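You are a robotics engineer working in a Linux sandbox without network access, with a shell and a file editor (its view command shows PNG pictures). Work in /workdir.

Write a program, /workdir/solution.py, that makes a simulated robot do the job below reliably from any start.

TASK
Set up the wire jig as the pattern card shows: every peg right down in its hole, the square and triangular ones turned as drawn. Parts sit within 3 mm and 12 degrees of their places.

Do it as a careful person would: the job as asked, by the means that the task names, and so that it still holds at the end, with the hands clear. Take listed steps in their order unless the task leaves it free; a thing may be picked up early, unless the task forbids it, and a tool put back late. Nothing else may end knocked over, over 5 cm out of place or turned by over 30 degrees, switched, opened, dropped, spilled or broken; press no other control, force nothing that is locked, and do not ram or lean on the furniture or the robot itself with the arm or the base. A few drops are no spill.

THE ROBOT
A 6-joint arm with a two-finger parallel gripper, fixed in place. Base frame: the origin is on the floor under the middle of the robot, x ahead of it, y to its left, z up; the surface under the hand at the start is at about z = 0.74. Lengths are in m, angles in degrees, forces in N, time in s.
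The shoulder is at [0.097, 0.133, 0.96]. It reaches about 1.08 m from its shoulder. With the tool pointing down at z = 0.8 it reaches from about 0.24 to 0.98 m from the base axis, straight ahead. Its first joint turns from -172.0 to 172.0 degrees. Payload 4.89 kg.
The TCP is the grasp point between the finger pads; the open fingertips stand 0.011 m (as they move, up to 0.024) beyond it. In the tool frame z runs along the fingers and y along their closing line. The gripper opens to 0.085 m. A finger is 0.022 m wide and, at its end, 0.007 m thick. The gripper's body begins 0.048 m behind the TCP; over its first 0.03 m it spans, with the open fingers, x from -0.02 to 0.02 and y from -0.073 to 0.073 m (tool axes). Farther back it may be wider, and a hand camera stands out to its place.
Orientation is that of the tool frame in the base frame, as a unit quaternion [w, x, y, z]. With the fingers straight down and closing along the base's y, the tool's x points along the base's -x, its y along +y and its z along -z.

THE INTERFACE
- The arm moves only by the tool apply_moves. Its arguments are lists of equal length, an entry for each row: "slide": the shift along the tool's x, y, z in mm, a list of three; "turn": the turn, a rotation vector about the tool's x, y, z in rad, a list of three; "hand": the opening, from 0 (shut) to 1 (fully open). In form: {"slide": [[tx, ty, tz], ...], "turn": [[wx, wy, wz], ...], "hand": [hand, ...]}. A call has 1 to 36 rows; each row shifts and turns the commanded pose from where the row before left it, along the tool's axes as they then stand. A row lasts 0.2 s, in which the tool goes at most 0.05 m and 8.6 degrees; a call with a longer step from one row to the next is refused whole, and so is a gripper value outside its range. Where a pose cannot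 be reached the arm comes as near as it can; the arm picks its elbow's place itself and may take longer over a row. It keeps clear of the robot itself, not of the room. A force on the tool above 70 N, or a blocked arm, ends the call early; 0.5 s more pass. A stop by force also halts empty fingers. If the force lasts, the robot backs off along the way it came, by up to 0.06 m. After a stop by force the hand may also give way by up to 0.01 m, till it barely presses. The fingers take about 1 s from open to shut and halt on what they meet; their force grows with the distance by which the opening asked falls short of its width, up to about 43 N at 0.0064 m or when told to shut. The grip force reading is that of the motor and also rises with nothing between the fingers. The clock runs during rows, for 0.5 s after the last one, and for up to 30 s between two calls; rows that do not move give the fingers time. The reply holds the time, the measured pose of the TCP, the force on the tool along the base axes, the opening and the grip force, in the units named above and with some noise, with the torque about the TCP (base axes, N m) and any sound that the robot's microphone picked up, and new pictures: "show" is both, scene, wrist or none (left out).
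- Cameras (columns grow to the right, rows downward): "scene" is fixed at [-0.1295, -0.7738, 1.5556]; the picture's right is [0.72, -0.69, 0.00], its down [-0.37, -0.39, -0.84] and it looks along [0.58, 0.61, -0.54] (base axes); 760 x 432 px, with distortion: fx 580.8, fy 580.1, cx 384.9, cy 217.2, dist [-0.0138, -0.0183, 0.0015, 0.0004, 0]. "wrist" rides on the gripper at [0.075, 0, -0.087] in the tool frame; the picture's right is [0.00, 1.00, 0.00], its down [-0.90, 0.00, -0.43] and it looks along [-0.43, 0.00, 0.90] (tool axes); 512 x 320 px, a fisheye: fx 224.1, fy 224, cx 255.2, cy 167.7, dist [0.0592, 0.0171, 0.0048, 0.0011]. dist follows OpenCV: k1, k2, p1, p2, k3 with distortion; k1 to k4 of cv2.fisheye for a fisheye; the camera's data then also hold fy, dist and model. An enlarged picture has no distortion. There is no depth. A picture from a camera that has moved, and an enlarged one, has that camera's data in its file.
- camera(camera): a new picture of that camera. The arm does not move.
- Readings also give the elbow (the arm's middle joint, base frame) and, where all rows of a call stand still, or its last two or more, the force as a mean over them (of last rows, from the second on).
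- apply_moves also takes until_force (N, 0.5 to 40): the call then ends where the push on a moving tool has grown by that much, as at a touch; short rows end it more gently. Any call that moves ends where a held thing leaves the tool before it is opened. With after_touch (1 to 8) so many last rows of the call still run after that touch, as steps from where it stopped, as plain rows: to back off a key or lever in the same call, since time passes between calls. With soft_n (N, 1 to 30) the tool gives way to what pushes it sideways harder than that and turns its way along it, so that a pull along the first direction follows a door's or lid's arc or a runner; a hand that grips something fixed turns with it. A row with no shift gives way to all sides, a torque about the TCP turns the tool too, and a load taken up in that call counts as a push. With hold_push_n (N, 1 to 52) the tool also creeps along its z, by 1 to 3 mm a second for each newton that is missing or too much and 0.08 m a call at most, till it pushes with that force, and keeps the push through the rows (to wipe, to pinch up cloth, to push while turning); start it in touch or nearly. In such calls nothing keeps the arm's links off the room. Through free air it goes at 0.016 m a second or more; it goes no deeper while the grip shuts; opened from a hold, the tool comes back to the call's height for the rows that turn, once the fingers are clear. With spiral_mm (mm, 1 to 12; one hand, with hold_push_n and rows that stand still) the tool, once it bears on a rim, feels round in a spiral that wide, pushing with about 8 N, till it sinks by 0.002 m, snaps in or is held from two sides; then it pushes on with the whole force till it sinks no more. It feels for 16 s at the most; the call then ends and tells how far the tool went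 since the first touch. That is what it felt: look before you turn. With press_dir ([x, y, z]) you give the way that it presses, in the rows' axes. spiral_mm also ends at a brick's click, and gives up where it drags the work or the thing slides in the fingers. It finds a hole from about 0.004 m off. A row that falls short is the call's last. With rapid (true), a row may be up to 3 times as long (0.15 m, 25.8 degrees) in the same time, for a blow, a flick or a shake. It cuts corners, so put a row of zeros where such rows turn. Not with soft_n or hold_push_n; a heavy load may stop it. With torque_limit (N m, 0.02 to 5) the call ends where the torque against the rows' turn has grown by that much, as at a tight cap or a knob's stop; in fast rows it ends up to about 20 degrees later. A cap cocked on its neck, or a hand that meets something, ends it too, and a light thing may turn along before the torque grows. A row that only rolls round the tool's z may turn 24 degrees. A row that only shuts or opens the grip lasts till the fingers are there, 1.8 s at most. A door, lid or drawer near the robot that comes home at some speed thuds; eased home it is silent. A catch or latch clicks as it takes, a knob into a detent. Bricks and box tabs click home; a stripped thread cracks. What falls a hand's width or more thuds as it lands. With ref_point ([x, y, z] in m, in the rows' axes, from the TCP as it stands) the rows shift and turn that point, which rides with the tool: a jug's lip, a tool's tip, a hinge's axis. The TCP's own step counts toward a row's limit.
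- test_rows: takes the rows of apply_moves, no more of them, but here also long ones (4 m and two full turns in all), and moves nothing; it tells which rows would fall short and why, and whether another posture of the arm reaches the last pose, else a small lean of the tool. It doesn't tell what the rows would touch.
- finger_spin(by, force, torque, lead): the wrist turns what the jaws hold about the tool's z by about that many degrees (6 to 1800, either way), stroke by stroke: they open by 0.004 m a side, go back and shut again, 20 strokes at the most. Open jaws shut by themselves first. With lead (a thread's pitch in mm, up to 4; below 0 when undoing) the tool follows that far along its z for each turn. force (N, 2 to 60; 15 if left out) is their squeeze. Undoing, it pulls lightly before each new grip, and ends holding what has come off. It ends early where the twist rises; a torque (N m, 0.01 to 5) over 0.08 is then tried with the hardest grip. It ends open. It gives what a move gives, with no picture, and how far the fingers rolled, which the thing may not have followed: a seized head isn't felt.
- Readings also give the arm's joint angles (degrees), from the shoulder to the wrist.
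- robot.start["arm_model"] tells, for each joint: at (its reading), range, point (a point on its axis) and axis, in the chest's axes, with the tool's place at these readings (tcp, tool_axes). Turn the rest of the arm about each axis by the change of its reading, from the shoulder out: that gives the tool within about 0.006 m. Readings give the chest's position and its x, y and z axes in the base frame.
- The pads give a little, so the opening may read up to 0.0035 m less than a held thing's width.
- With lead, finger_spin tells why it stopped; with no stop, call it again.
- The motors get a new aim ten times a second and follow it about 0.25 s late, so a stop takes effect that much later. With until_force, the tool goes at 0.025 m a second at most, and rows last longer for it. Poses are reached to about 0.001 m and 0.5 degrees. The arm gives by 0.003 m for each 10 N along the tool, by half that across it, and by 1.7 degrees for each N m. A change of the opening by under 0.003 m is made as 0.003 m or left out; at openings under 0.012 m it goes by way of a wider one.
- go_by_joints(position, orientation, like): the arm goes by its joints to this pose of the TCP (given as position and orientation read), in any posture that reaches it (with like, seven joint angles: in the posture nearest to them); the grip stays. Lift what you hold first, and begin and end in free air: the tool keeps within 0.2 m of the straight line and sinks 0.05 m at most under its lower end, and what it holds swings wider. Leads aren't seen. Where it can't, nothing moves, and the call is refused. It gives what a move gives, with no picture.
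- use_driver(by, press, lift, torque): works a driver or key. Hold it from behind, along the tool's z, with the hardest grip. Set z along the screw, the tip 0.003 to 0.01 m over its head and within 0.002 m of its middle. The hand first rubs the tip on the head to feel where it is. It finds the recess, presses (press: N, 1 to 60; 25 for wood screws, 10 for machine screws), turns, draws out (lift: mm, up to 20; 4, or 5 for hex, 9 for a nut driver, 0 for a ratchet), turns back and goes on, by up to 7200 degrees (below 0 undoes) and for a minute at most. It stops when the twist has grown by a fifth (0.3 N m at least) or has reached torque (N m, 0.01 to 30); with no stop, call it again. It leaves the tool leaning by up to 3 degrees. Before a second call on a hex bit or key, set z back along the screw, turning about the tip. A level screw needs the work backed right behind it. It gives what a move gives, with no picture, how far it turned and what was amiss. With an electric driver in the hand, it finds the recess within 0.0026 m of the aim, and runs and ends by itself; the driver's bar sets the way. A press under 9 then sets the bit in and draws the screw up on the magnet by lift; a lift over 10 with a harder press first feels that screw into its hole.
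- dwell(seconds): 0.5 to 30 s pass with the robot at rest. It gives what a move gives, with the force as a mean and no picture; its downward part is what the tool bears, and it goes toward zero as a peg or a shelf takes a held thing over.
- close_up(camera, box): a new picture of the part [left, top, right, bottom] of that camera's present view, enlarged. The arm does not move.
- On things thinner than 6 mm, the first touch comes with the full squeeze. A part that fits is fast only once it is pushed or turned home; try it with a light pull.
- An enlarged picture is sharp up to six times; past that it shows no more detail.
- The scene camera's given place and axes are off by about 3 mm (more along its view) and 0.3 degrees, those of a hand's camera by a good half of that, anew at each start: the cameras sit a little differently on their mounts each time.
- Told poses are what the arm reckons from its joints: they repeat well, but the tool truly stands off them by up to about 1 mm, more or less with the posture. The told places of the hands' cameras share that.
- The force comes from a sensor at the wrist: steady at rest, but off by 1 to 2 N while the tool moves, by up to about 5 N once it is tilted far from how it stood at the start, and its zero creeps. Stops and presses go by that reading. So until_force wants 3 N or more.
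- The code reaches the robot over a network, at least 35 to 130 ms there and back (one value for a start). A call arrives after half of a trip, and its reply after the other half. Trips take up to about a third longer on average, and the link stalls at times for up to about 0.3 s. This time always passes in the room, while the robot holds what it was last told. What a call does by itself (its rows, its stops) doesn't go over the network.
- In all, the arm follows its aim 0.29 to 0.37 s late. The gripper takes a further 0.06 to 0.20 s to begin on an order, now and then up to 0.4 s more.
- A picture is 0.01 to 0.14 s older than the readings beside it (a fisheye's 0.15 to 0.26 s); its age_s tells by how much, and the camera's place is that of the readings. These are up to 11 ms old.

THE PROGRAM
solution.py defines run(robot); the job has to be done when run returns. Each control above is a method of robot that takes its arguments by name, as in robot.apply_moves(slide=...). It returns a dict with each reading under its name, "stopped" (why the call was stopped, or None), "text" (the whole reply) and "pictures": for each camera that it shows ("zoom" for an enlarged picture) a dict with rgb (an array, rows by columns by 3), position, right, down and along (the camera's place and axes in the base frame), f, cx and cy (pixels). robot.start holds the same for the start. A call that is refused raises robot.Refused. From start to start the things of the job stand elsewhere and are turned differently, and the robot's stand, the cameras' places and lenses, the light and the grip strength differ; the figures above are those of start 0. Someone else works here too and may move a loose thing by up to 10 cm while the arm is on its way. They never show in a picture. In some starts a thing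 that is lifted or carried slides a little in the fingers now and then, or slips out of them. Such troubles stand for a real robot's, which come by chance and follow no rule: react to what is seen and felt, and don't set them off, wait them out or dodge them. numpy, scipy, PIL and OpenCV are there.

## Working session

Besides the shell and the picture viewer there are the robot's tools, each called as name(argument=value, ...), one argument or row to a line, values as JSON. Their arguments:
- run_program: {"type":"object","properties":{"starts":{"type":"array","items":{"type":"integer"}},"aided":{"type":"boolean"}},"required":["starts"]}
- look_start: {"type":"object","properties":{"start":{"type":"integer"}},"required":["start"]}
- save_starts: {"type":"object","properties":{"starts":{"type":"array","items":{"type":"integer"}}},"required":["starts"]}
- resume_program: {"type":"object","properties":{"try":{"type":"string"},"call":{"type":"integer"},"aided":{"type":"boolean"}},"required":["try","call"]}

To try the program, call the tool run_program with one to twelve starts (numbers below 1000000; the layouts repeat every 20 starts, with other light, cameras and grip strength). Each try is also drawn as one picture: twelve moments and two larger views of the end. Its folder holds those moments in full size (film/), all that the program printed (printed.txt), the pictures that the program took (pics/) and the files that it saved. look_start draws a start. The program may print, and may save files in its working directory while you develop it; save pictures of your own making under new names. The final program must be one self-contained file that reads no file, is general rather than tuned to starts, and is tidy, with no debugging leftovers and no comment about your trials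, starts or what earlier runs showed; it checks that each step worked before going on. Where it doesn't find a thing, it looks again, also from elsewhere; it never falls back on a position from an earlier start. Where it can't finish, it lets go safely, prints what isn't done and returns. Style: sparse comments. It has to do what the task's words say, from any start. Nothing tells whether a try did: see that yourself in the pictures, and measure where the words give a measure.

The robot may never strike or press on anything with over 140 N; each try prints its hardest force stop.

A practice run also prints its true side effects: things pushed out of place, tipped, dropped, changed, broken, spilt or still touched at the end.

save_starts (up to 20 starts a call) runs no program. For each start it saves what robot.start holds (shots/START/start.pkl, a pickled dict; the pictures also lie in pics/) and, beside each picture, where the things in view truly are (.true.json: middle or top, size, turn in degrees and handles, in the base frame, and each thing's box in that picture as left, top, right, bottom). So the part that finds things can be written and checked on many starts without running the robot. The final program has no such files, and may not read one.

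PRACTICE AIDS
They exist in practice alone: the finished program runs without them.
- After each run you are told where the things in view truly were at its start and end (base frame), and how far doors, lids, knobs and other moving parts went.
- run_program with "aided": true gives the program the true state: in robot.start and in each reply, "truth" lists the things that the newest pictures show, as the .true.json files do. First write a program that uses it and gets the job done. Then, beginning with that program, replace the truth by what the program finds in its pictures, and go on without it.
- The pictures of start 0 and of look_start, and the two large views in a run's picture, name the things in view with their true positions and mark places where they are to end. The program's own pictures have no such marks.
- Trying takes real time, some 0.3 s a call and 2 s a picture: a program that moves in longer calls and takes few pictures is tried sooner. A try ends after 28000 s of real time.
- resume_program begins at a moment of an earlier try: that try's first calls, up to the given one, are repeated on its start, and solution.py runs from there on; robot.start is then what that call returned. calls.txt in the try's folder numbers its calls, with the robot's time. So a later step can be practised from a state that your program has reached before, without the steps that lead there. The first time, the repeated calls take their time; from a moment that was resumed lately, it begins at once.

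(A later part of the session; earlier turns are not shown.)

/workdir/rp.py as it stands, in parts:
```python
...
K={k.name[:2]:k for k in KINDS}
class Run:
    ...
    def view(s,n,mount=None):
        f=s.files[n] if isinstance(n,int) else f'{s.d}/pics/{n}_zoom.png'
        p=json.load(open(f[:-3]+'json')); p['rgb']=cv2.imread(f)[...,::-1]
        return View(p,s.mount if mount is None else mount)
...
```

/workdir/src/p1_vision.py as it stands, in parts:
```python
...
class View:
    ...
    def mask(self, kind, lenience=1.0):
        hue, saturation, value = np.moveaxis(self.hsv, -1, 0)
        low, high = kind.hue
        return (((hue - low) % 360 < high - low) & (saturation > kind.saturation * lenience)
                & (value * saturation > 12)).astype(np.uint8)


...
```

```bash
cd /workdir && cat src/p5_job.py src/dev.py build.py ins.py
```

```text
def slot_name(slot):
    return f"{chr(ord('A') + slot[1])}{slot[0] + 1}"


class Job:
    def __init__(self, robot):
        self.arm, self.refused = Arm(robot), robot.Refused
        self.bench = None
        self.pattern, self.seated, self.loose = {}, {}, []

    @property
    def cruise(self):
        """A height of the tool at which the fingers and a held peg pass over all pegs."""
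        return self.bench.centre[2] + 0.08

    def rise(self):
        if self.arm.pos[2] < self.cruise - 3 * MM:
            self.arm.go(self.arm.aim.at_height(self.cruise), step=0.015)

    def travel(self, pose, rest=0):
        self.rise()
        goal = pose.at_height(max(pose.pos[2], self.cruise))
        path = [self.arm.aim.upright()] * int(abs(self.arm.aim.tilt) > 25) + [goal.upright()] * int(abs(goal.tilt) > 25)
        self.arm.go(*path, goal, step=0.03 if self.arm.holding else 0.045, rest=rest)

    def look(self, point, radius, yaw=0.0, side=0.0, height=0.07, ahead=0.018):
        self.travel(Pose(point + rot_z(yaw) @ (ahead, side, height), yaw), rest=2)
        return self.arm.zoom(point, radius)

    @staticmethod
    def plate_holes(view, point):
        dots = dark_dots(view, point, np.eye(3), HOLE_D, 0.3)
        found, slots = find_grid(view.cast(dots, point)[:, :2], PITCH)
        return dots[found], slots

    def find_plate(self):
        z = TABLE_Z + BOARD_T + PLATE_T
        for x, y in product((0.65, 0.5, 0.8), (0.0, -0.2, 0.2)):
            point = np.array([x, y, z])
            for _ in range(3):
                self.arm.go(Pose(point + (0.04, 0, 0.27)), rest=2)
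                view = self.arm.zoom(point, 0.18)
                dots, slots = self.plate_holes(view, point)
                if len(slots) < 12:
                    break
                holes, grid = view.cast(dots, point), grid_points(slots, PITCH)
                ratio = np.polyfit(grid[:, 0] + 1j * grid[:, 1], holes[:, 0] + 1j * holes[:, 1], 1)
                if abs(abs(ratio[0]) - 1) > 0.1:
                    break
                if is_whole_grid(slots):
                    self.bench = Bench(np.array([ratio[1].real, ratio[1].imag, z]), np.angle(ratio[0], deg=True))
                    return view, dots, slots
                point = holes.mean(0)
        raise Setback("the plate was not found")

    def calibrate(self):
        """Measures the plate's place and the camera's true mount together, from views of the holes."""
        sights = [self.find_plate()]
        centre, yaw = self.bench.centre, self.bench.yaw
        for turn, tilt, side in ((-80, -20, 0), (-80, 20, 0), (0, 0, -0.06), (0, 0, 0.06), (80, 20, 0), (80, -20, 0)):
            frame = Pose(centre, turn, tilt).frame
            line = frame @ self.arm.eye_axes @ rot((np.radians(14), 0, 0))[:, 2]
            self.travel(Pose(centre - 0.225 * line + frame @ ((0, side, 0) - self.arm.eye), turn, tilt), rest=2)
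            view = self.arm.zoom(centre, 0.1)
            dots = dark_dots(view, centre, np.eye(3), HOLE_D, 0.3)
            found, slots = find_grid((view.cast(dots, centre) @ self.bench.frame)[:, :2], PITCH)
            log("cal", len(dots), len(found), self.arm.pos)  # dbg
            if is_whole_grid(slots):
                sights.append((view, dots[found], slots))
        if len(sights) < 5:
            raise Setback("the plate's holes could not be measured")

        def misfit(x):
            errors = [x[:3] / 4, x[3:6] / 6]
            for view, dots, slots in sights:
                view.remount(x[:6] * MM)
                holes = centre + x[6:9] * MM + grid_points(slots, PITCH) @ rot_z(yaw + x[9]).T
                errors.append(((view.project(holes) - dots) / view.scale(holes)[:, None]).ravel() / MM)
            return np.concatenate(errors)

        result = least_squares(misfit, np.zeros(10), loss="soft_l1", f_scale=0.5)
        log("mount", result.x.round(2), "rms", np.std(result.fun).round(3), (centre + result.x[6:9] * MM).round(4), "yaw %.3f" % (yaw + result.x[9]))  # dbg
        if np.median(np.abs(result.fun)) > 0.6:
            raise Setback("the views of the plate do not agree")
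        self.arm.mount = result.x[:6] * MM
        self.bench = Bench(centre + result.x[6:9] * MM, yaw + result.x[9])

    def read_pattern(self):
        """Reads the card till two views agree, and measures its plane from them."""
        bench, readings = self.bench, []
        z = bench.centre[2]
        for side, aim in ((0.12, 0.06), (0, 0.06), (-0.1, -0.05), (0.05, 0), (0.2, 0.15), (-0.2, -0.15)):
            self.travel(Pose(bench.point(0.05, side, z + 0.38), bench.yaw, 24), rest=2)
            point = bench.point(0.27, aim, z + 0.1)
            view = self.arm.zoom(point, 0.19)
            reading = read_card(view, point)
            if reading is None:
                continue
            marks, dots, slots = reading
            for other, sight in readings:
                if marks.keys() == other.keys() and all(
                        kind is other[slot][0] and (not kind.sides or abs(wrap(turn - other[slot][1], kind.period)) < 5)
                        for slot, (kind, turn) in marks.items()):
                    self.pattern = {slot: (kind, turn + bench.yaw) for slot, (kind, turn) in marks.items()}
                    bench.card = card_plane([sight, (view, dots, slots)], point)
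                    log("card", bench.card[0] - bench.centre, bench.card[1], len(marks))  # dbg
                    return
            readings.append((marks, (view, dots, slots)))
        raise Setback("the card could not be read")

    def sightings(self, view, point, known):
        found = []
        for kind in KINDS:
            for outline in blobs(view, kind, point, known):
                pos = view.cast(centroid(outline), self.bench.centre)
                pos = view.cast(centroid(outline), UP * (self.bench.floor(pos) + 12 * MM))
                size = np.ptp(outline, axis=0).max() / view.scale(pos)
                if size < 5 * kind.bound and self.bench.card_distance(pos) > 0:
                    found.append((Sighting(kind, pos), view.shows(outline, 1).all()))
        return found

    def survey(self, wide):
        """Lists the pegs that are not in their holes; a wide survey also covers the table round the board."""
        bench, views, found = self.bench, [], []
        for x, y in product((0, -0.2) if wide else (0,), (0.27, 0, -0.27)):
            point = bench.point(x, y, bench.board_z)
            views.append((self.look(point, 0.4 if wide else 0.195, bench.yaw, height=0.28, ahead=0.04), point))
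        if bench.board is None:
            bench.chart([view for view, _ in views])
            log("chart", [((b.outline - bench.centre[:2]) * 1000).round(0)[::2].tolist() for b in bench.blocks[1:]])  # dbg
        for view, point in views:
            found += [(np.linalg.norm(s.pos - view.pos), s) for s, whole in self.sightings(view, point, self.seated.values())
                      if whole and bench.board.plan_distance(s.pos) < 0.2]
        self.loose = []
        for _, sighting in sorted(found, key=lambda item: item[0]):
            if not self.is_listed(sighting, self.loose):
                self.loose.append(sighting)
        self.loose.sort(key=lambda s: (bench.floor(s.pos) != bench.centre[2], bench.floor(s.pos), KINDS.index(s.kind)))
        log("survey", len(self.loose), [(s.kind.name[:2], *(s.pos[:2] * 1000).round().astype(int).tolist()) for s in self.loose])  # dbg

    @staticmethod
    def is_listed(sighting, pegs):
        return any(p.kind is sighting.kind and np.linalg.norm((p.pos - sighting.pos)[:2]) < p.kind.bound for p in pegs)

    def examine(self, kind, point):
        """A peg's pose from two close views; unlisted pegs round it are added to the list."""
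        known = list(self.seated.values())
        for yaw in (0, 70, -70):
            inward = np.copysign(0.08, (self.bench.centre - point) @ rot_z(yaw)[:, 1])
            views = [self.look(point, 0.05, yaw, inward), self.look(point, 0.042, yaw)]
            sights = [(view, peg_edge(view, kind, point, 0.02, known)) for view in views]
            if all(edge is None for _, edge in sights):
                break
            peg = None if any(edge is None for _, edge in sights) else locate_peg(kind, sights)
            if peg is not None and np.linalg.norm(peg.pos - point) < 0.04:
                log("peg", kind.name, (peg.pos * 1000).round(1), "lean %.1f" % peg.lean, "pin %.0f" % bearing(-peg.axis), "face %.1f" % bearing(peg.frame[:, 0]), "agree %.2f" % agreement(peg, sights))  # dbg
                keep("peg", views[1], peg)  # dbg
                for sighting, whole in self.sightings(views[1], point, known + [peg]):
                    if whole and not self.is_listed(sighting, self.loose + [peg]):
                        self.loose.append(sighting)
                return self.bench.settled(peg, views[1]), views
            log("  examine failed", yaw, [e is not None for _, e in sights], peg and peg.pos)  # dbg
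        raise Setback(f"the {kind.name} peg is not where it was seen")

    def goal(self, slot):
        kind, turn = self.pattern[slot]
        return Peg(kind, self.bench.hole(slot) + UP * HEAD / 2, rot_z(turn))

    def confirm(self, slots, views):
        """Books as seated those of the slots whose pegs the views show right down and turned as drawn."""
        for view in views:
            view.pos = view.pos - self.bench.hole_shift(view)
        for slot in slots:
            goal = self.goal(slot)
            self.seated.pop(slot, None)
            sights = [(view, peg_edge(view, goal.kind, goal.pos, 4 * MM, self.seated.values())) for view in views]
            if any(edge is None for _, edge in sights):
                continue
            peg = fit_peg(goal, sights, (0.3, 0.3, 2, 0.3, 0.3, 15))[0]
            error = peg.pos - goal.pos
            turn = wrap(bearing(peg.frame[:, 0]) - bearing(goal.frame[:, 0]), goal.kind.period)
            log("  seated?", slot_name(slot), (error * 1000).round(1), "lean %.1f turn %.1f agree %.2f" % (peg.lean, turn, agreement(peg, sights)))  # dbg
            if (agreement(peg, sights) > 0.45 and np.abs(error).max() < 1.5 * MM
                    and (abs(turn) < 6 or not goal.kind.sides)):
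                self.seated[slot] = goal
        return all(slot in self.seated for slot in slots)

    def check_plate(self):
        if self.seated:
            self.confirm(list(self.seated), [self.look(self.bench.centre, 0.1, self.bench.yaw, side, 0.135, 0.055)
                                             for side in (0.06, -0.06)])

    def open_goals(self, peg):
        goals = [(slot, turn) for slot, (kind, turn) in self.pattern.items()
                 if kind is peg.kind and slot not in self.seated]
        return sorted(goals, key=lambda goal: np.linalg.norm(self.bench.hole(goal[0]) - peg.pos))

    def pick(self, plan):
        arm, grip = self.arm, plan.grip
        arm.opening = plan.gap
        self.travel(grip.pose)
        if abs(arm.gap - plan.gap) > 1.5 * MM:
            arm.set_fingers(plan.gap)
        arm.centre_over(grip.pose.pos)
        z = grip.pose.pos[2]
        if grip.height < 3 * MM:
            arm.lower(z + 4 * MM)
            arm.lower(z - grip.height - 3 * MM, 1.5 * MM)
            log("  floor felt at %.1f" % ((arm.pos[2] + grip.height - z) * 1000))  # dbg
            error = arm.pos[2] + grip.height - z
            arm.go(arm.aim.shifted(UP * grip.height))
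        else:
            arm.lower(z)
            error = 0.0
        if arm.pos[2] - z > 3 * MM:
            raise Setback("the fingers met something on the way down")
        held = grip.held.out_of(grip.pose.pos + UP * error, grip.pose.frame).within(arm.pos, arm.frame)
        held = squeezed(held)[0]
        arm.set_fingers(0)
        log("  grip", "gap %.1f of %.1f" % (arm.gap * 1000, grip.width * 1000), (held.pos * 1000).round(1))  # dbg
        if abs(arm.gap - grip.width) > 4.5 * MM:
            arm.set_fingers(plan.gap)
            raise Setback("the fingers did not close on the peg")
        arm.holding = arm.gap
        self.rise()
        return held

    def look_in_hand(self, gripped):
        """The held peg's pose in the tool frame, and the picture it was measured in."""
        arm = self.arm
        guess = gripped.out_of(arm.pos, arm.frame)
        view = arm.zoom(guess.pos, 0.034)
        held = fit_held_peg(view, guess, arm.frame[:, 1]).within(arm.pos, arm.frame)
        log("  in hand", ((held.pos - gripped.pos) * 1000).round(2), "pin %.1f" % pin_angle(held))  # dbg
        keep("hand", view, guess, arm.frame)  # dbg
        return held, view

    def insert(self, plan, gripped):
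        arm, pose, hole = self.arm, plan.place, self.bench.hole(plan.slot)
        self.travel(pose, rest=2)
        held, _ = self.look_in_hand(gripped)
        for _ in range(4):
            pose = seat_pose(held, hole, plan.turn, pose.yaw)
            if not can_tilt(pose.tilt):
                break
            hover = pose.shifted(UP * (PIN + 6 * MM))
            if abs(pose.tilt - arm.aim.tilt) > 5:
                self.travel(hover)
            arm.move(hover, step=5 * MM, rest=2, until_force=6)
            held, view = self.look_in_hand(gripped)
            if abs(pin_angle(held) + pose.tilt) > 4:
                continue
            seat = hole + self.bench.hole_shift(view) - UP * PIN - arm.frame @ held.tip
            arm.centre_over(seat)
            arm.lower(seat[2] - 3 * MM, 3 * MM)
            touch = arm.pos[2]
            log("  down", ((arm.pos - seat) * 1000).round(2))  # dbg
            if touch - seat[2] > 2.5 * MM:
                arm.feel_for_hole()
                log("  spiral", ((arm.pos - seat) * 1000).round(2))  # dbg
            if arm.pos[2] - seat[2] < 3.5 * MM or touch - arm.pos[2] > 0.7 * PIN:
                arm.set_fingers(plan.gap)
                return
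            gripped = held.out_of((seat[2] + PIN - touch) * arm.frame[2], np.eye(3))
            arm.go(arm.aim.at_height(touch + 6 * MM), step=0.012)
        raise Setback(f"the peg did not go into {slot_name(plan.slot)}")

    def set_down(self, pose, gap):
        self.travel(pose)
        self.arm.move(pose.shifted(UP * 0.02), step=5 * MM, until_force=5)
        self.arm.lower(pose.pos[2] - 3 * MM, 2 * MM)
        self.arm.set_fingers(gap)

    def fetch(self, sighting):
        """Brings one peg to its hole, by way of a resting place or a spare hole if it has to be turned up."""
        kind, point = sighting.kind, sighting.pos
        self.loose.remove(sighting)
        for _ in range(5):
            peg, views = self.examine(kind, point)
            goals = self.open_goals(peg)
            if np.linalg.norm(peg.pos - self.goal(goals[0][0]).pos) < 4 * MM and self.confirm([goals[0][0]], views):
                return
            planner = Planner(self.bench, self.loose + list(self.seated.values()), self.arm.reaches)
            plan = planner.plan(peg, goals)
            if plan is None:
                log("  no plan")  # dbg
                self.loose.append(peg)
                return
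            log("  plan", "grip yaw %.0f tilt %.0f" % (plan.grip.pose.yaw, plan.grip.pose.tilt), "place yaw %.0f tilt %.0f" % (plan.place.yaw, plan.place.tilt), plan.slot and slot_name(plan.slot), "gap %.1f" % (plan.gap * 1000))  # dbg
            held = self.pick(plan)
            point = held.out_of(plan.place.pos, plan.place.frame).pos
            if plan.slot is None:
                self.set_down(plan.place, plan.gap)
                continue
            self.insert(plan, held)
            if plan.turn is not None and self.confirm([plan.slot], [self.look(point, 0.03, plan.place.yaw)]):
                return
        raise Setback(f"the {kind.name} peg could not be seated")

    def let_go(self):
        """Puts down what the hand still holds, and lifts it clear."""
        if self.arm.holding:
            spot = self.bench.resting_places(self.loose + list(self.seated.values()))[0]
            self.set_down(Pose(spot + UP * FINGERTIP), self.arm.holding + 0.012)
        self.rise()

    def missing(self):
        return [slot for slot in self.pattern if slot not in self.seated]

    def work(self):
        self.calibrate()
        self.read_pattern()
        idle = 0
        for _ in range(20):
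            count = len(self.seated)
            try:
                self.survey(wide=idle > 0 and not self.loose)
                for _ in range(2):
                    for sighting in list(self.loose):
                        if self.open_goals(sighting):
                            self.fetch(sighting)
            except (Setback, self.refused) as setback:
                print("Looking again:", setback)
                self.let_go()
            self.check_plate()
            idle = idle + 1 if len(self.seated) <= count else 0
            if not self.missing() or idle > 3:
                return


def run(robot):
    job = Job(robot)
    try:
        job.work()
    except (Setback, robot.Refused) as setback:
        print("Stopped:", setback)
    try:
        if job.bench is not None:
            job.let_go()
            job.travel(Pose(job.bench.point(-0.1, 0, job.cruise + 0.15)))
    except (Setback, robot.Refused) as setback:
        print("The hand may not be clear:", setback)
    if not job.pattern:
        print("Not done: no peg is set.")
    elif job.missing():
        print("Not done: no peg in", ", ".join(slot_name(slot) for slot in job.missing()))
    else:
        print(f"Done: all {len(job.pattern)} pegs are in their holes.")


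import pickle
COUNT = [0]


def log(*a):
    with open("log.txt", "a") as f:
        f.write("[%d] " % (COUNT[0] - 1) + " ".join(str(x) for x in a) + "\n")


def numbered(view):
    view.n = COUNT[0]
    COUNT[0] += 1
    return view


def keep(name, view, peg, *more):
    with open("keep.pkl", "ab") as f:
        pickle.dump((name, view.n, peg.kind.name, peg.pos, peg.frame) + more, f)
import sys
parts=[open(f'src/{n}.py').read() for n in ('p1_vision','p2_pegs','p3_plan','p4_arm','p5_job')]
s=''.join(parts)
if len(sys.argv)>1 and sys.argv[1]=='final':
    s=''.join(l for l in s.splitlines(True) if '# dbg' not in l)
else:
    s+=open('src/dev.py').read()
    for extra in sys.argv[1:]: s+=open(extra).read()
open('solution.py','w').write(s)
print(len(s.splitlines()),'lines')
import sys,re
for d in sys.argv[1:]:
    print(d); row=''
    for l in open(f'runs/{d}/log.txt'):
        l=re.sub(r'\s+',' ',l.strip()); n,l=l.split('] ',1) if '] ' in l else ('',l)
        l=l.replace('[ ','[')
        if l.startswith('peg'): print(row); w=l.split(); row=n+'] '+w[1][:2]+' '+re.search(r'\[.*?\]',l)[0]+' L'+re.search(r'lean (\S+)',l)[1]+' a'+w[-1]
        elif l.startswith('plan'): w=l.split(); row+=f' g{w[3]}/{w[5]} p{w[8]}/{w[10]} {w[11]}'
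        elif l.startswith('floor'): row+=' fl'+l.split()[-1]
        elif l.startswith('in hand'): row=re.sub(r' h\[[^\]]*\]\S*$','',row)+' h'+re.search(r'\[.*?\]',l)[0]+l.split()[-1]
        elif l.startswith('holes') and ' dn' not in row and ' h[' in row: row+=' o'+re.search(r'\[.*?\]',l)[0]
        elif l.startswith('down'): row+=' dn'+l.split()[-1].strip(']')
        elif l.startswith('spiral'): row+=' sp'+re.search(r'\[.*?\]',l)[0]
        elif l.startswith('seated') and ' ok' not in row: row+=' ok'+l.split(']')[0].split()[-1]+'/'+l.split()[-1]
        elif l.startswith(('survey','examine','no plan')): row+=' | '+l[:12]
    print(row)
```

```bash
cd /workdir && python3 build.py && nproc && ls runs
```

```text
1179 lines
2
002_start17
003_start17
004_start13
004_start15
004_start16
004_start18
004_start6
004_start7
004_start8
004_start9
005_start17
006_start0
006_start13
006_start18
007_start0
007_start13
007_start17
007_start18
```

run_program(
  starts=[17,6,7,9,15,16],
)

```text
start 17: the program ran to its end; ended at 487 s after 375 calls; force stops 0; side effects: none; picture: runs/008_start17/film.png
truly, at the start (base frame, m): large round peg middle [0.675, -0.21, 0.769], turned -90.0 degrees; medium round peg middle [0.675, 0.18, 0.769], turned -90.0 degrees; medium round peg middle [0.776, -0.163, 0.761], turned -83.0 degrees; medium round peg middle [0.62, 0.28, 0.769], turned -90.0 degrees; square peg middle [0.62, 0.18, 0.769], turned -45.0 degrees; square peg middle [0.683, -0.329, 0.767], turned 156.0 degrees; triangular peg middle [0.672, 0.229, 0.769], turned -60.0 degrees; small round peg middle [0.648, -0.112, 0.758], turned 2.0 degrees; small round peg middle [0.73, 0.18, 0.769], turned -90.0 degrees; small round peg middle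 [0.62, -0.21, 0.769], turned -90.0 degrees; small round peg middle [0.62, 0.23, 0.769], turned -90.0 degrees; small round peg middle [0.73, -0.21, 0.769], turned -90.0 degrees; small round peg middle [0.675, 0.28, 0.769], turned -90.0 degrees; steel peg plate middle [0.675, 0.01, 0.76], turned -90.0 degrees; grey project board middle [0.675, 0.01, 0.752], turned -90.0 degrees
truly, at the end (base frame, m): large round peg middle [0.675, 0.011, 0.773], turned -90.0 degrees; medium round peg middle [0.657, -0.043, 0.773], turned -90.0 degrees; medium round peg middle [0.657, 0.064, 0.773], turned 33.0 degrees; medium round peg middle [0.729, 0.011, 0.773], turned -90.0 degrees; square peg middle [0.711, 0.047, 0.773], turned -90.0 degrees; square peg middle [0.711, -0.025, 0.773], turned -179.0 degrees; triangular peg middle [0.618, 0.011, 0.773], turned -90.0 degrees; small round peg middle [0.621, -0.025, 0.773], turned 79.0 degrees; small round peg middle [0.621, 0.047, 0.773], turned -120.0 degrees; small round peg middle [0.693, -0.061, 0.773], turned -90.0 degrees; small round peg middle [0.729, 0.083, 0.773], turned -90.0 degrees; small round peg middle [0.729, -0.061, 0.773], turned -90.0 degrees; small round peg middle [0.693, 0.083, 0.773], turned -90.0 degrees; steel peg plate middle [0.675, 0.01, 0.76], turned -90.0 degrees; grey project board middle [0.675, 0.01, 0.752], turned -90.0 degrees; pattern card middle [0.947, 0.01, 0.873], turned -90.0 degrees
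Done: all 13 pegs are in their holes.

start 6: the program ran to its end; ended at 442 s after 344 calls; force stops 0; side effects: none; picture: runs/008_start6/film.png
truly, at the start (base frame, m): large round peg middle [0.675, -0.26, 0.769], turned -90.0 degrees; medium round peg middle [0.675, 0.13, 0.769], turned -90.0 degrees; medium round peg middle [0.792, -0.188, 0.767], turned -156.0 degrees; medium round peg middle [0.567, 0.217, 0.761], turned -91.0 degrees; square peg middle [0.62, 0.13, 0.769], turned -45.0 degrees; square peg middle [0.666, -0.385, 0.767], turned -49.0 degrees; triangular peg middle [0.672, 0.179, 0.769], turned -60.0 degrees; small round peg middle [0.631, -0.177, 0.767], turned -15.0 degrees; small round peg middle [0.73, 0.13, 0.769], turned -90.0 degrees; small round peg middle [0.62, -0.26, 0.769], turned -90.0 degrees; small round peg middle [0.62, 0.18, 0.769], turned -90.0 degrees; small round peg middle [0.73, -0.26, 0.769], turned -90.0 degrees; small round peg middle [0.675, 0.23, 0.769], turned -90.0 degrees; steel peg plate middle [0.675, -0.04, 0.76], turned -90.0 degrees; grey project board middle [0.675, -0.04, 0.752], turned -90.0 degrees
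truly, at the end (base frame, m): large round peg middle [0.675, -0.039, 0.773], turned -90.0 degrees; medium round peg middle [0.657, -0.093, 0.773], turned -90.0 degrees; medium round peg middle [0.729, -0.039, 0.773], turned -155.0 degrees; medium round peg middle [0.657, 0.014, 0.773], turned 101.0 degrees; square peg middle [0.711, -0.003, 0.773], turned -90.0 degrees; square peg middle [0.711, -0.076, 0.773], turned -90.0 degrees; triangular peg middle [0.618, -0.04, 0.773], turned -90.0 degrees; small round peg middle [0.693, -0.112, 0.773], turned 76.0 degrees; small round peg middle [0.621, -0.003, 0.773], turned -120.0 degrees; small round peg middle [0.729, -0.112, 0.773], turned -90.0 degrees; small round peg middle [0.729, 0.032, 0.773], turned -90.0 degrees; small round peg middle [0.621, -0.076, 0.773], turned -60.0 degrees; small round peg middle [0.693, 0.033, 0.773], turned -90.0 degrees; steel peg plate middle [0.675, -0.04, 0.76], turned -90.0 degrees; grey project board middle [0.675, -0.04, 0.752], turned -90.0 degrees; pattern card middle [0.947, -0.04, 0.873], turned -90.0 degrees
Done: all 13 pegs are in their holes.

start 7: the program ran to its end; ended at 450 s after 352 calls; force stops 0; side effects: none; picture: runs/008_start7/film.png
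truly, at the start (base frame, m): large round peg middle [0.625, -0.26, 0.769], turned -90.0 degrees; medium round peg middle [0.625, 0.13, 0.769], turned -90.0 degrees; medium round peg middle [0.744, -0.209, 0.767], turned 16.0 degrees; medium round peg middle [0.57, 0.23, 0.769], turned -90.0 degrees; square peg middle [0.57, 0.13, 0.769], turned -45.0 degrees; square peg middle [0.621, -0.406, 0.767], turned 75.0 degrees; triangular peg middle [0.622, 0.178, 0.769], turned -60.0 degrees; small round peg middle [0.582, -0.162, 0.758], turned -2.0 degrees; small round peg middle [0.68, 0.13, 0.769], turned -90.0 degrees; small round peg middle [0.57, -0.26, 0.769], turned -90.0 degrees; small round peg middle [0.57, 0.18, 0.769], turned -90.0 degrees; small round peg middle [0.68, -0.26, 0.769], turned -90.0 degrees; small round peg middle [0.625, 0.23, 0.769], turned -90.0 degrees; steel peg plate middle [0.625, -0.04, 0.76], turned -90.0 degrees; grey project board middle [0.625, -0.04, 0.752], turned -90.0 degrees; pattern card middle [0.897, -0.04, 0.873], turned -90.0 degrees
truly, at the end (base frame, m): large round peg middle [0.625, -0.04, 0.773], turned -90.0 degrees; medium round peg middle [0.679, -0.04, 0.773], turned -90.0 degrees; medium round peg middle [0.607, -0.094, 0.773], turned 16.0 degrees; medium round peg middle [0.607, 0.014, 0.773], turned -90.0 degrees; square peg middle [0.661, -0.004, 0.773], turned -1.0 degrees; square peg middle [0.661, -0.076, 0.773], turned 90.0 degrees; triangular peg middle [0.567, -0.04, 0.773], turned -90.0 degrees; small round peg middle [0.571, -0.076, 0.773], turned 21.0 degrees; small round peg middle [0.571, -0.004, 0.773], turned -120.0 degrees; small round peg middle [0.643, -0.112, 0.773], turned -90.0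 degrees; small round peg middle [0.679, 0.032, 0.773], turned -90.0 degrees; small round peg middle [0.679, -0.112, 0.773], turned -90.0 degrees; small round peg middle [0.643, 0.032, 0.773], turned -90.0 degrees; steel peg plate middle [0.625, -0.04, 0.76], turned -90.0 degrees; grey project board middle [0.625, -0.04, 0.752], turned -90.0 degrees; pattern card middle [0.897, -0.04, 0.873], turned -90.0 degrees
Done: all 13 pegs are in their holes.

start 9: the program ran to its end; ended at 500 s after 364 calls; force stops 0; side effects: none; picture: runs/008_start9/film.png
truly, at the start (base frame, m): large round peg middle [0.725, -0.31, 0.769], turned -90.0 degrees; medium round peg middle [0.725, 0.08, 0.769], turned -90.0 degrees; medium round peg middle [0.767, -0.207, 0.761], turned 1.0 degrees; medium round peg middle [0.67, 0.18, 0.769], turned -90.0 degrees; square peg middle [0.68, 0.041, 0.767], turned -140.0 degrees; square peg middle [0.703, -0.448, 0.767], turned -172.0 degrees; triangular peg middle [0.722, 0.128, 0.769], turned -60.0 degrees; small round peg middle [0.67, -0.26, 0.769], turned -90.0 degrees; small round peg middle [0.78, 0.08, 0.769], turned -90.0 degrees; small round peg middle [0.67, -0.31, 0.769], turned -90.0 degrees; small round peg middle [0.67, 0.13, 0.769], turned -90.0 degrees; small round peg middle [0.78, -0.31, 0.769], turned -90.0 degrees; small round peg middle [0.725, 0.18, 0.769], turned -90.0 degrees
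truly, at the end (base frame, m): large round peg middle [0.725, -0.09, 0.773], turned -90.0 degrees; medium round peg middle [0.707, -0.144, 0.773], turned -90.0 degrees; medium round peg middle [0.707, -0.036, 0.773], turned -32.0 degrees; medium round peg middle [0.779, -0.09, 0.773], turned -91.0 degrees; square peg middle [0.761, -0.054, 0.773], turned -180.0 degrees; square peg middle [0.761, -0.126, 0.773], turned 180.0 degrees; triangular peg middle [0.668, -0.09, 0.773], turned -90.0 degrees; small round peg middle [0.671, -0.126, 0.773], turned -60.0 degrees; small round peg middle [0.671, -0.054, 0.773], turned -119.0 degrees; small round peg middle [0.743, -0.162, 0.773], turned -90.0 degrees; small round peg middle [0.779, -0.018, 0.773], turned -90.0 degrees; small round peg middle [0.779, -0.162, 0.773], turned -90.0 degrees; small round peg middle [0.743, -0.018, 0.773], turned -90.0 degrees; steel peg plate middle [0.725, -0.09, 0.76], turned -90.0 degrees; grey project board middle [0.725, -0.09, 0.752], turned -90.0 degrees; pattern card middle [0.997, -0.09, 0.873], turned -90.0 degrees
Done: all 13 pegs are in their holes.

start 15: the program ran to its end; ended at 482 s after 355 calls; force stops 0; side effects: none; picture: runs/008_start15/film.png
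truly, at the start (base frame, m): large round peg middle [0.725, -0.31, 0.769], turned -90.0 degrees; medium round peg middle [0.725, 0.08, 0.769], turned -90.0 degrees; medium round peg middle [0.849, -0.231, 0.767], turned 158.0 degrees; medium round peg middle [0.67, 0.18, 0.769], turned -90.0 degrees; square peg middle [0.673, 0.03, 0.76], turned 11.0 degrees; square peg middle [0.725, -0.36, 0.769], turned -45.0 degrees; triangular peg middle [0.722, 0.129, 0.769], turned -60.0 degrees; small round peg middle [0.67, -0.26, 0.769], turned -90.0 degrees; small round peg middle [0.78, 0.08, 0.769], turned -90.0 degrees; small round peg middle [0.67, -0.31, 0.769], turned -90.0 degrees; small round peg middle [0.67, 0.13, 0.769], turned -90.0 degrees; small round peg middle [0.78, -0.31, 0.769], turned -90.0 degrees; small round peg middle [0.725, 0.18, 0.769], turned -90.0 degrees; steel peg plate middle [0.725, -0.09, 0.76], turned -90.0 degrees; grey project board middle [0.725, -0.09, 0.752], turned -90.0 degrees
truly, at the end (base frame, m): large round peg middle [0.725, -0.09, 0.773], turned -45.0 degrees; medium round peg middle [0.707, -0.144, 0.773], turned -90.0 degrees; medium round peg middle [0.779, -0.09, 0.773], turned 158.0 degrees; medium round peg middle [0.707, -0.036, 0.773], turned -90.0 degrees; square peg middle [0.761, -0.126, 0.773], turned 92.0 degrees; square peg middle [0.761, -0.054, 0.773], turned -90.0 degrees; triangular peg middle [0.668, -0.09, 0.773], turned -90.0 degrees; small round peg middle [0.671, -0.126, 0.773], turned -60.0 degrees; small round peg middle [0.671, -0.054, 0.773], turned -120.0 degrees; small round peg middle [0.743, -0.162, 0.773], turned -90.0 degrees; small round peg middle [0.779, -0.017, 0.773], turned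 -90.0 degrees; small round peg middle [0.779, -0.162, 0.773], turned -90.0 degrees; small round peg middle [0.743, -0.018, 0.773], turned -90.0 degrees; steel peg plate middle [0.725, -0.09, 0.76], turned -90.0 degrees; grey project board middle [0.725, -0.09, 0.752], turned -90.0 degrees; pattern card middle [1.0, -0.112, 0.873], turned -90.0 degrees
Done: all 13 pegs are in their holes.

start 16: the program ran to its end; ended at 685 s after 520 calls; force stops 0; side effects: none; picture: runs/008_start16/film.png
truly, at the start (base frame, m): large round peg middle [0.675, -0.31, 0.769], turned -90.0 degrees; medium round peg middle [0.675, 0.08, 0.769], turned -90.0 degrees; medium round peg middle [0.745, -0.212, 0.761], turned 179.0 degrees; medium round peg middle [0.62, 0.18, 0.769], turned -90.0 degrees; square peg middle [0.62, 0.08, 0.769], turned -45.0 degrees; square peg middle [0.675, -0.438, 0.767], turned -55.0 degrees; triangular peg middle [0.672, 0.129, 0.769], turned -60.0 degrees; small round peg middle [0.636, -0.225, 0.767], turned 67.0 degrees; small round peg middle [0.698, 0.036, 0.767], turned 106.0 degrees; small round peg middle [0.62, -0.31, 0.769], turned -90.0 degrees; small round peg middle [0.62, 0.13, 0.769], turned -90.0 degrees; small round peg middle [0.73, -0.31, 0.769], turned -90.0 degrees; small round peg middle [0.675, 0.18, 0.769], turned -90.0 degrees; steel peg plate middle [0.675, -0.09, 0.76], turned -90.0 degrees; grey project board middle [0.675, -0.09, 0.752], turned -90.0 degrees
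truly, at the end (base frame, m): large round peg middle [0.675, -0.09, 0.773], turned -90.0 degrees; medium round peg middle [0.729, -0.089, 0.773], turned -90.0 degrees; medium round peg middle [0.657, -0.143, 0.773], turned -172.0 degrees; medium round peg middle [0.657, -0.035, 0.773], turned -90.0 degrees; square peg middle [0.711, -0.053, 0.773], turned -1.0 degrees; square peg middle [0.711, -0.126, 0.773], turned -90.0 degrees; triangular peg middle [0.618, -0.089, 0.773], turned -90.0 degrees; small round peg middle [0.693, -0.162, 0.773], turned 157.0 degrees; small round peg middle [0.693, -0.017, 0.773], turned -180.0 degrees; small round peg middle [0.729, -0.161, 0.773], turned -90.0 degrees; small round peg middle [0.621, -0.053, 0.773], turned -120.0 degrees; small round peg middle [0.621, -0.125, 0.773], turned -60.0 degrees; small round peg middle [0.729, -0.017, 0.773], turned -90.0 degrees; steel peg plate middle [0.675, -0.09, 0.76], turned -90.0 degrees; grey project board middle [0.675, -0.09, 0.752], turned -90.0 degrees; pattern card middle [0.951, -0.061, 0.873], turned -90.0 degrees
Looking again: the large round peg is not where it was seen
Looking again: the large round peg is not where it was seen
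Looking again: the large round peg is not where it was seen
Looking again: the large round peg is not where it was seen
Not done: no peg in E4
```

```bash
cd /workdir && python3 ins.py 008_start16 008_start15 | cut -c1-220; grep -v apply runs/008_start16/log.txt | grep -n -i -E "large|E4|failed|survey|card" | cut -c1-200 | head -50
```

```text
008_start16
 | survey 13 [(
[13] sq [673.7 -435.9 771.1] L0.1 a0.99 g-10/0 p-45/0 G6 h[-0.03 0.13 -0.03]-0.1 o[0.28 0.34 0.18] dn0.77 ok-0.1/0.64
[18] me [743.4 -205.3 759.7] L90.0 a0.57 g88/0 p90/0 None
[20] me [551.9 -97.5 759.9] L90.2 a0.83 g-91/40 p-90/-50 H3 fl-0.5 h[0.17 -0.35 0.1 ]50.1 o[-0.05 0.1 0.24] dn11.52 sp[1.42 -0.37 2.02] ok-0.4/0.70
[25] sm [634.9 -223.8 769.5] L0.1 a0.71 g-90/0 p0/0 I5 h[-0.14 0.03 -0.11]-0.0 o[-0.04 -0.02 0.15] dn7.52 sp[1.45 -1.6 -1.18] ok0.2/0.87
[30] sm [696.6 37.9 770.8] L0.2 a0.94 g-75/0 p0/0 A5 h[-0.11 0.13 -0.06]-0.3 o[-0.17 -0.01 -0.28] dn8.66 sp[-0.13 -0.77 0.46] ok0.4/0.84
[35] la [674.1 -308.2 772.9] L0.3 a0.82 g0/0 p0/0 E4 h[-0.18 0.14 -0.12]0.1 o[-0.09 0.01 0.17] dn-0.15 | examine fail | examine fail
[44] la [672.1 -87.2 779. ] L9.2 a0.48 ok1.2/0.24 g0/0 p0/8 E4 h[0.18 0.24 0.11]-7.3 o[-0.06 -0.1 -0.02] dn11.06 sp[-2.4 -1.24 2.36] | examine fail | examine fail | examine fail | survey 9 [(' | examine fail | examine fa
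[71] tr [673.6 131.9 773.5] L0.3 a0.96 g-0/0 p-30/0 E1 h[0.24 0.2 0.18]0.2 o[-0.09 -0.13 0.01] dn0.49 ok-0.4/0.54
[76] sq [618.8 81.8 773.6] L0.3 a0.94 g-0/0 p45/0 C6 h[-0.29 0.35 -0.2 ]0.3 o[0.06 -0.12 -0.34] dn0.98 ok-0.4/0.85
[81] me [618.6 181.7 773.3] L0.4 a0.68 g0/0 p0/0 B3 h[0.04 0.44 0.04]0.8 o[-0.29 -0.02 0.22] dn-0.26 ok-0.5/0.70
[86] me [673.4 81.8 773.7] L0.3 a0.70 g0/0 p0/0 E7 h[-0.13 0.27 -0.05]0.4 o[0.03 0.01 -0.16] dn0.77 ok-0.5/0.73
[91] sm [673.7 181.9 773. ] L0.3 a0.91 g0/0 p0/0 A7 h[-0.07 0.31 -0.03]0.0 o[-0.3 0.31 -0.03] dn-0.18 ok-0.3/0.57
[96] sm [619. 132.2 772.7] L0.2 a0.92 g0/0 p-30/0 C1 h[0.28 0.31 0.22]0.5 o[-0.22 0.05 0.26] dn ok-0.7/1.00
[101] sm [618.8 -307.9 773.6] L0.3 a0.84 g0/0 p0/0 I7 h[-0.07 0.35 -0.03]0.0 o[0.18 0.33 -0.12] dn0.29 ok-0.3/0.85
[106] sm [728.8 -307.9 773.3] L0.3 a0.92 g0/0 p30/0 G1 h[-0.2 0.15 -0.14]0.4 o[0.08 -0.12 0.15] dn9.22 sp[0.35 -1.03 -0.58] ok0.6/0.83 | survey 0 [] | survey 2 [(' | examine fail | examine fail | examine fail | survey 0 
008_start15
 | survey 13 [(
[13] sq [674.7 24.3 759.9] L90.1 a0.99 g-79/0 p-90/0 None fl-0.7
[15] sq [606.6 -100.9 760. ] L90.0 a0.95 g-90/-50 p-45/40 G6 fl-0.3 h[0.08 0.39 0.07]-40.0 o[0.15 0.43 0.18] dn sp[-3.13 0.66 -0.3 ] ok-0.4/0.92
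[20] me [850.4 -232.8 770.2] L0.3 a0.98 g0/0 p0/0 E7 h[-0.18 -0.3 -0.07]0.2 o[0.09 -0.1 -0.17] dn-0.42 ok-0.1/0.65
[25] la [725.7 -311.1 773.6] L0.5 a0.87 g-45/0 p0/0 E4 h[0.06 -0.24 0.11]0.2 o[0.09 -0.07 -0.2 ] dn0.38 ok-0.8/0.73
[30] tr [726.2 128.9 773.7] L0.3 a0.93 g-0/0 p-31/0 E1 h[-0.18 -0.32 -0.08]0.0 o[0.19 -0.34 -0.12] dn0.34 ok-0.4/0.83
[35] sq [726.1 -361.1 773. ] L0.1 a0.87 g0/0 p-45/0 C6 h[-0.12 0.12 -0.04]-0.1 o[0.4 -0.07 -0.11] dn-0.47 ok0./0.73
[40] me [671.4 179.4 772.9] L0.4 a0.67 g0/0 p0/0 B3 h[-0.34 -0.06 -0.22]0.3 o[0.14 0.11 -0.09] dn-0.34 ok0.2/0.71
[45] me [726.1 79.1 773.8] L0.2 a0.71 g0/0 p0/0 H3 h[-0.3 -0.04 -0.17]0.1 o[0.24 0.13 0.04] dn ok-0.1/0.74
[50] sm [726.3 179. 774. ] L0.3 a0.87 g0/0 p0/0 A5 h[-0.14 -0.4 -0.04]0.3 o[-0.03 -0.08 0.26] dn-0.06 ok-0.2/0.68
[55] sm [670.9 -311. 773.8] L0.3 a0.83 g0/0 p0/0 I5 h[0.1 -0.35 0.1 ]0.3 o[0.22 0.05 -0.18] dn0.42 ok-0.1/0.80
[60] sm [671.8 130.1 772.2] L0.1 a0.92 g0/0 p0/0 A7 h[-0.25 0.06 -0.16]-0.0 o[0.15 -0.26 0.38] dn7.77 sp[0.78 1.16 -1.93] ok-0.2/0.66
[65] sm [781.1 -311. 773.3] L0.3 a0.84 g0/0 p0/0 I7 h[-0.23 -0.08 -0.12]0.3 o[0.6 0.16 -0.1 ] dn-0.31 ok-0.2/0.73
[70] sm [670.9 -260.8 774. ] L0.3 a0.86 g0/0 p30/0 G1 h[0.27 -0.56 0.23]0.2 o[0.12 -0.01 -0.04] dn0.25 ok0.1/0.75
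[75] sm [781. 79. 773.9] L0.3 a0.85 g0/0 p-30/0 C1 h[-0.24 0.1 -0.14]0.6 o[0.39 -0.16 -0.1 ] dn0.62 ok-0.2/0.78
8:[8] card pitch 0.025553443766477456
9:[8] card [0.24548048 0.08852471 0.09195836] [-8.65977888e-01  1.42080346e-04  5.00082271e-01] 13
11:[11] survey 13 [('sq', 674, -438), ('me', 740, -204), ('sm', 635, -219), ('sm', 698, 41), ('la', 674, -307), ('tr', 674, 132), ('sq', 618, 81), ('me', 618, 182), ('me', 674, 81), ('sm', 674, 182), 
57:[35] peg large round [ 674.1 -308.2  772.9] lean 0.3 pin -10 face 0.4 agree 0.82
58:[35]   plan grip yaw 0 tilt 0 place yaw 0 tilt 0 E4 gap 38.0
66:[40]   examine failed 0 [True, True] None
68:[42]   examine failed 70 [True, True] None
70:[44] peg large round [672.1 -87.2 779. ] lean 9.2 pin 146 face -6.2 agree 0.48
73:[44]   seated? E4 [-0.4 -0.7  1.2] lean 0.4 turn -3.8 agree 0.24
74:[44]   plan grip yaw 0 tilt 0 place yaw 0 tilt 8 E4 gap 38.0
82:[49]   examine failed 0 [False, True] None
84:[51]   examine failed 70 [True, True] None
86:[53]   examine failed -70 [True, True] None
93:[58] survey 9 [('la', 680, -83), ('tr', 674, 132), ('sq', 618, 81), ('me', 618, 182), ('me', 674, 80), ('sm', 674, 182), ('sm', 619, -307), ('sm', 618, 131), ('sm', 729, -308)]
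95:[60]   examine failed 0 [True, True] None
97:[62]   examine failed 70 [True, True] None
99:[64]   examine failed -70 [True, True] None
106:[69] survey 8 [('tr', 674, 132), ('sq', 618, 81), ('me', 618, 182), ('me', 674, 80), ('sm', 674, 182), ('sm', 618, 131), ('sm', 619, -307), ('sm', 729, -308)]
196:[114] survey 0 []
211:[122] survey 2 [('la', 672, -99), ('la', 676, -75)]
212:[124]   examine failed 0 [False, True] None
214:[126]   examine failed 70 [True, True] None
216:[128]   examine failed -70 [True, True] None
231:[133] survey 0 []
246:[141] survey 2 [('la', 672, -99), ('la', 675, -75)]
247:[143]   examine failed 0 [False, True] None
249:[145]   examine failed 70 [True, True] None
251:[147]   examine failed -70 [True, True] None
```

View /workdir/runs/008_start16/film.png

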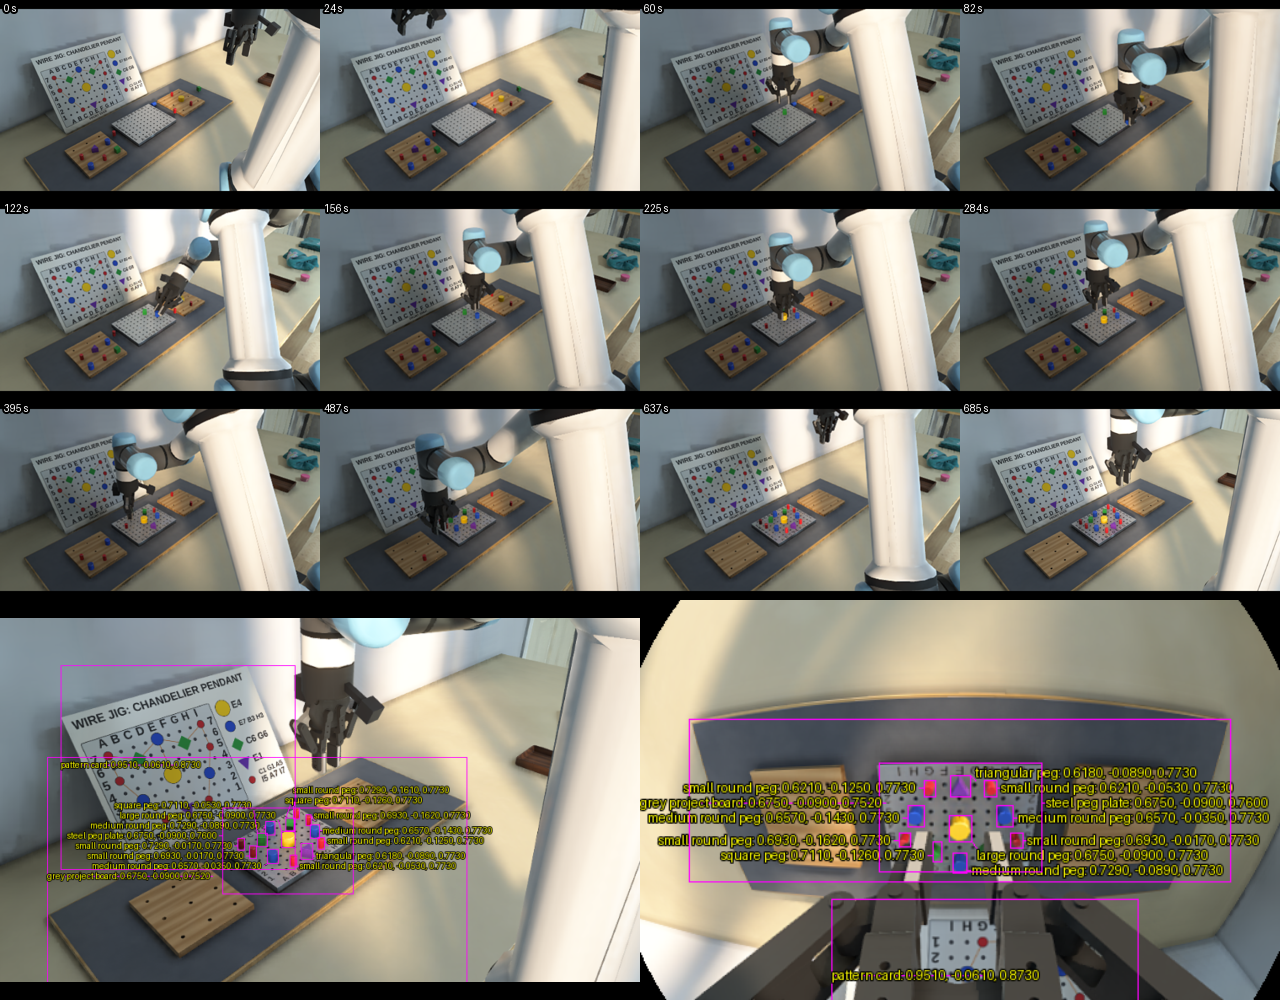

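```bash
cd /workdir && cat rp.py; cat mont.py; cat > t3.py <<'E'
from rp import *
r=Run('008_start16')
ims=[]
for i in (35,38,39,40,42,44):
    v=r.view(i); k=K['la']
    im=v.rgb.copy(); m=v.mask(k)
    cs,_=cv2.findContours(m,cv2.RETR_LIST,cv2.CHAIN_APPROX_NONE)
    cv2.drawContours(im,cs,-1,(255,0,255),1)
    ims.append(cv2.resize(im,(500,500)))
cv2.imwrite('v/a.png',np.vstack([np.hstack(ims[:3]),np.hstack(ims[3:])])[...,::-1])
E
python3 t3.py
```

```text
import json,glob,re,numpy as np,cv2
import solution
from solution import *
from mont import mont
solution.log=lambda *a:None
np.set_printoptions(suppress=True,linewidth=200)
K={k.name[:2]:k for k in KINDS}
class Run:
    def __init__(s,name):
        s.d='runs/'+name; s.files=sorted(glob.glob(s.d+'/pics/*zoom.png'),key=lambda f:int(f.split('/')[-1].split('_')[0]))
        s.log=open(s.d+'/log.txt').read()
        m=re.search(r'mount \[(.*?)\] rms \S+ \[(.*?)\]',s.log,re.S); x=np.array(m[1].split(),float)
        s.mount=x[:6]*MM; s.bench=Bench(np.array(m[2].split(),float),x[9])
    def view(s,n,mount=None):
        f=s.files[n] if isinstance(n,int) else f'{s.d}/pics/{n}_zoom.png'
        p=json.load(open(f[:-3]+'json')); p['rgb']=cv2.imread(f)[...,::-1]
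        return View(p,s.mount if mount is None else mount)
def draw(v,pegs=(),edge=None,crop=None,at=None,z=2):
    im=cv2.resize(v.rgb[...,::-1],None,fx=z,fy=z,interpolation=cv2.INTER_CUBIC)
    for g,c in zip(pegs,[(255,255,255),(0,255,255),(255,255,0)]):
        cv2.polylines(im,[((convex(v.project(g.head))*z+(z-1)/2)*16).astype(np.int32)],True,c,1,cv2.LINE_AA,4)
    if edge is not None:
        for q in (edge*z+(z-1)/2).round().astype(int): im[np.clip(q[1],0,len(im)-1),np.clip(q[0],0,len(im)-1)]=(0,255,0)
    if crop:
        c=np.clip((v.project(pegs[0].pos if at is None else at)*z).astype(int),crop,len(im)-crop); im=im[c[1]-crop:c[1]+crop,c[0]-crop:c[0]+crop]
    return im
import pickle
def kept(name):
    out=[]; f=open(f'runs/{name}/keep.pkl','rb')
    while True:
        try: out.append(pickle.load(f))
        except EOFError: return out
_i=Run.__init__
def _init(s,name):
    _i(s,name); m=re.search(r'\] yaw (\S+)',s.log)
    if m: s.bench=Bench(s.bench.centre,float(m[1]))
Run.__init__=_init
def maskim(v,k,im,z):
    for o in outlines(v.mask(k),20): cv2.polylines(im,[(o*z+(z-1)/2).astype(np.int32)],True,(0,0,255),1)
    return im
import sys,cv2,numpy as np
def mont(files,out,cols,scale=1.0):
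    ims=[cv2.imread(f) if isinstance(f,str) else f for f in files]
    ims=[cv2.resize(i,None,fx=scale,fy=scale,interpolation=cv2.INTER_CUBIC if scale>1 else cv2.INTER_AREA) for i in ims]
    h=max(i.shape[0] for i in ims);w=max(i.shape[1] for i in ims)
    rows=(len(ims)+cols-1)//cols
    M=np.zeros((rows*h,cols*w,3),np.uint8)
    for k,i in enumerate(ims):
        M[k//cols*h:k//cols*h+i.shape[0],k%cols*w:k%cols*w+i.shape[1]]=i
    cv2.imwrite(out,M)
if __name__=='__main__':
    mont(sys.argv[4:],sys.argv[1],int(sys.argv[2]),float(sys.argv[3]))
```

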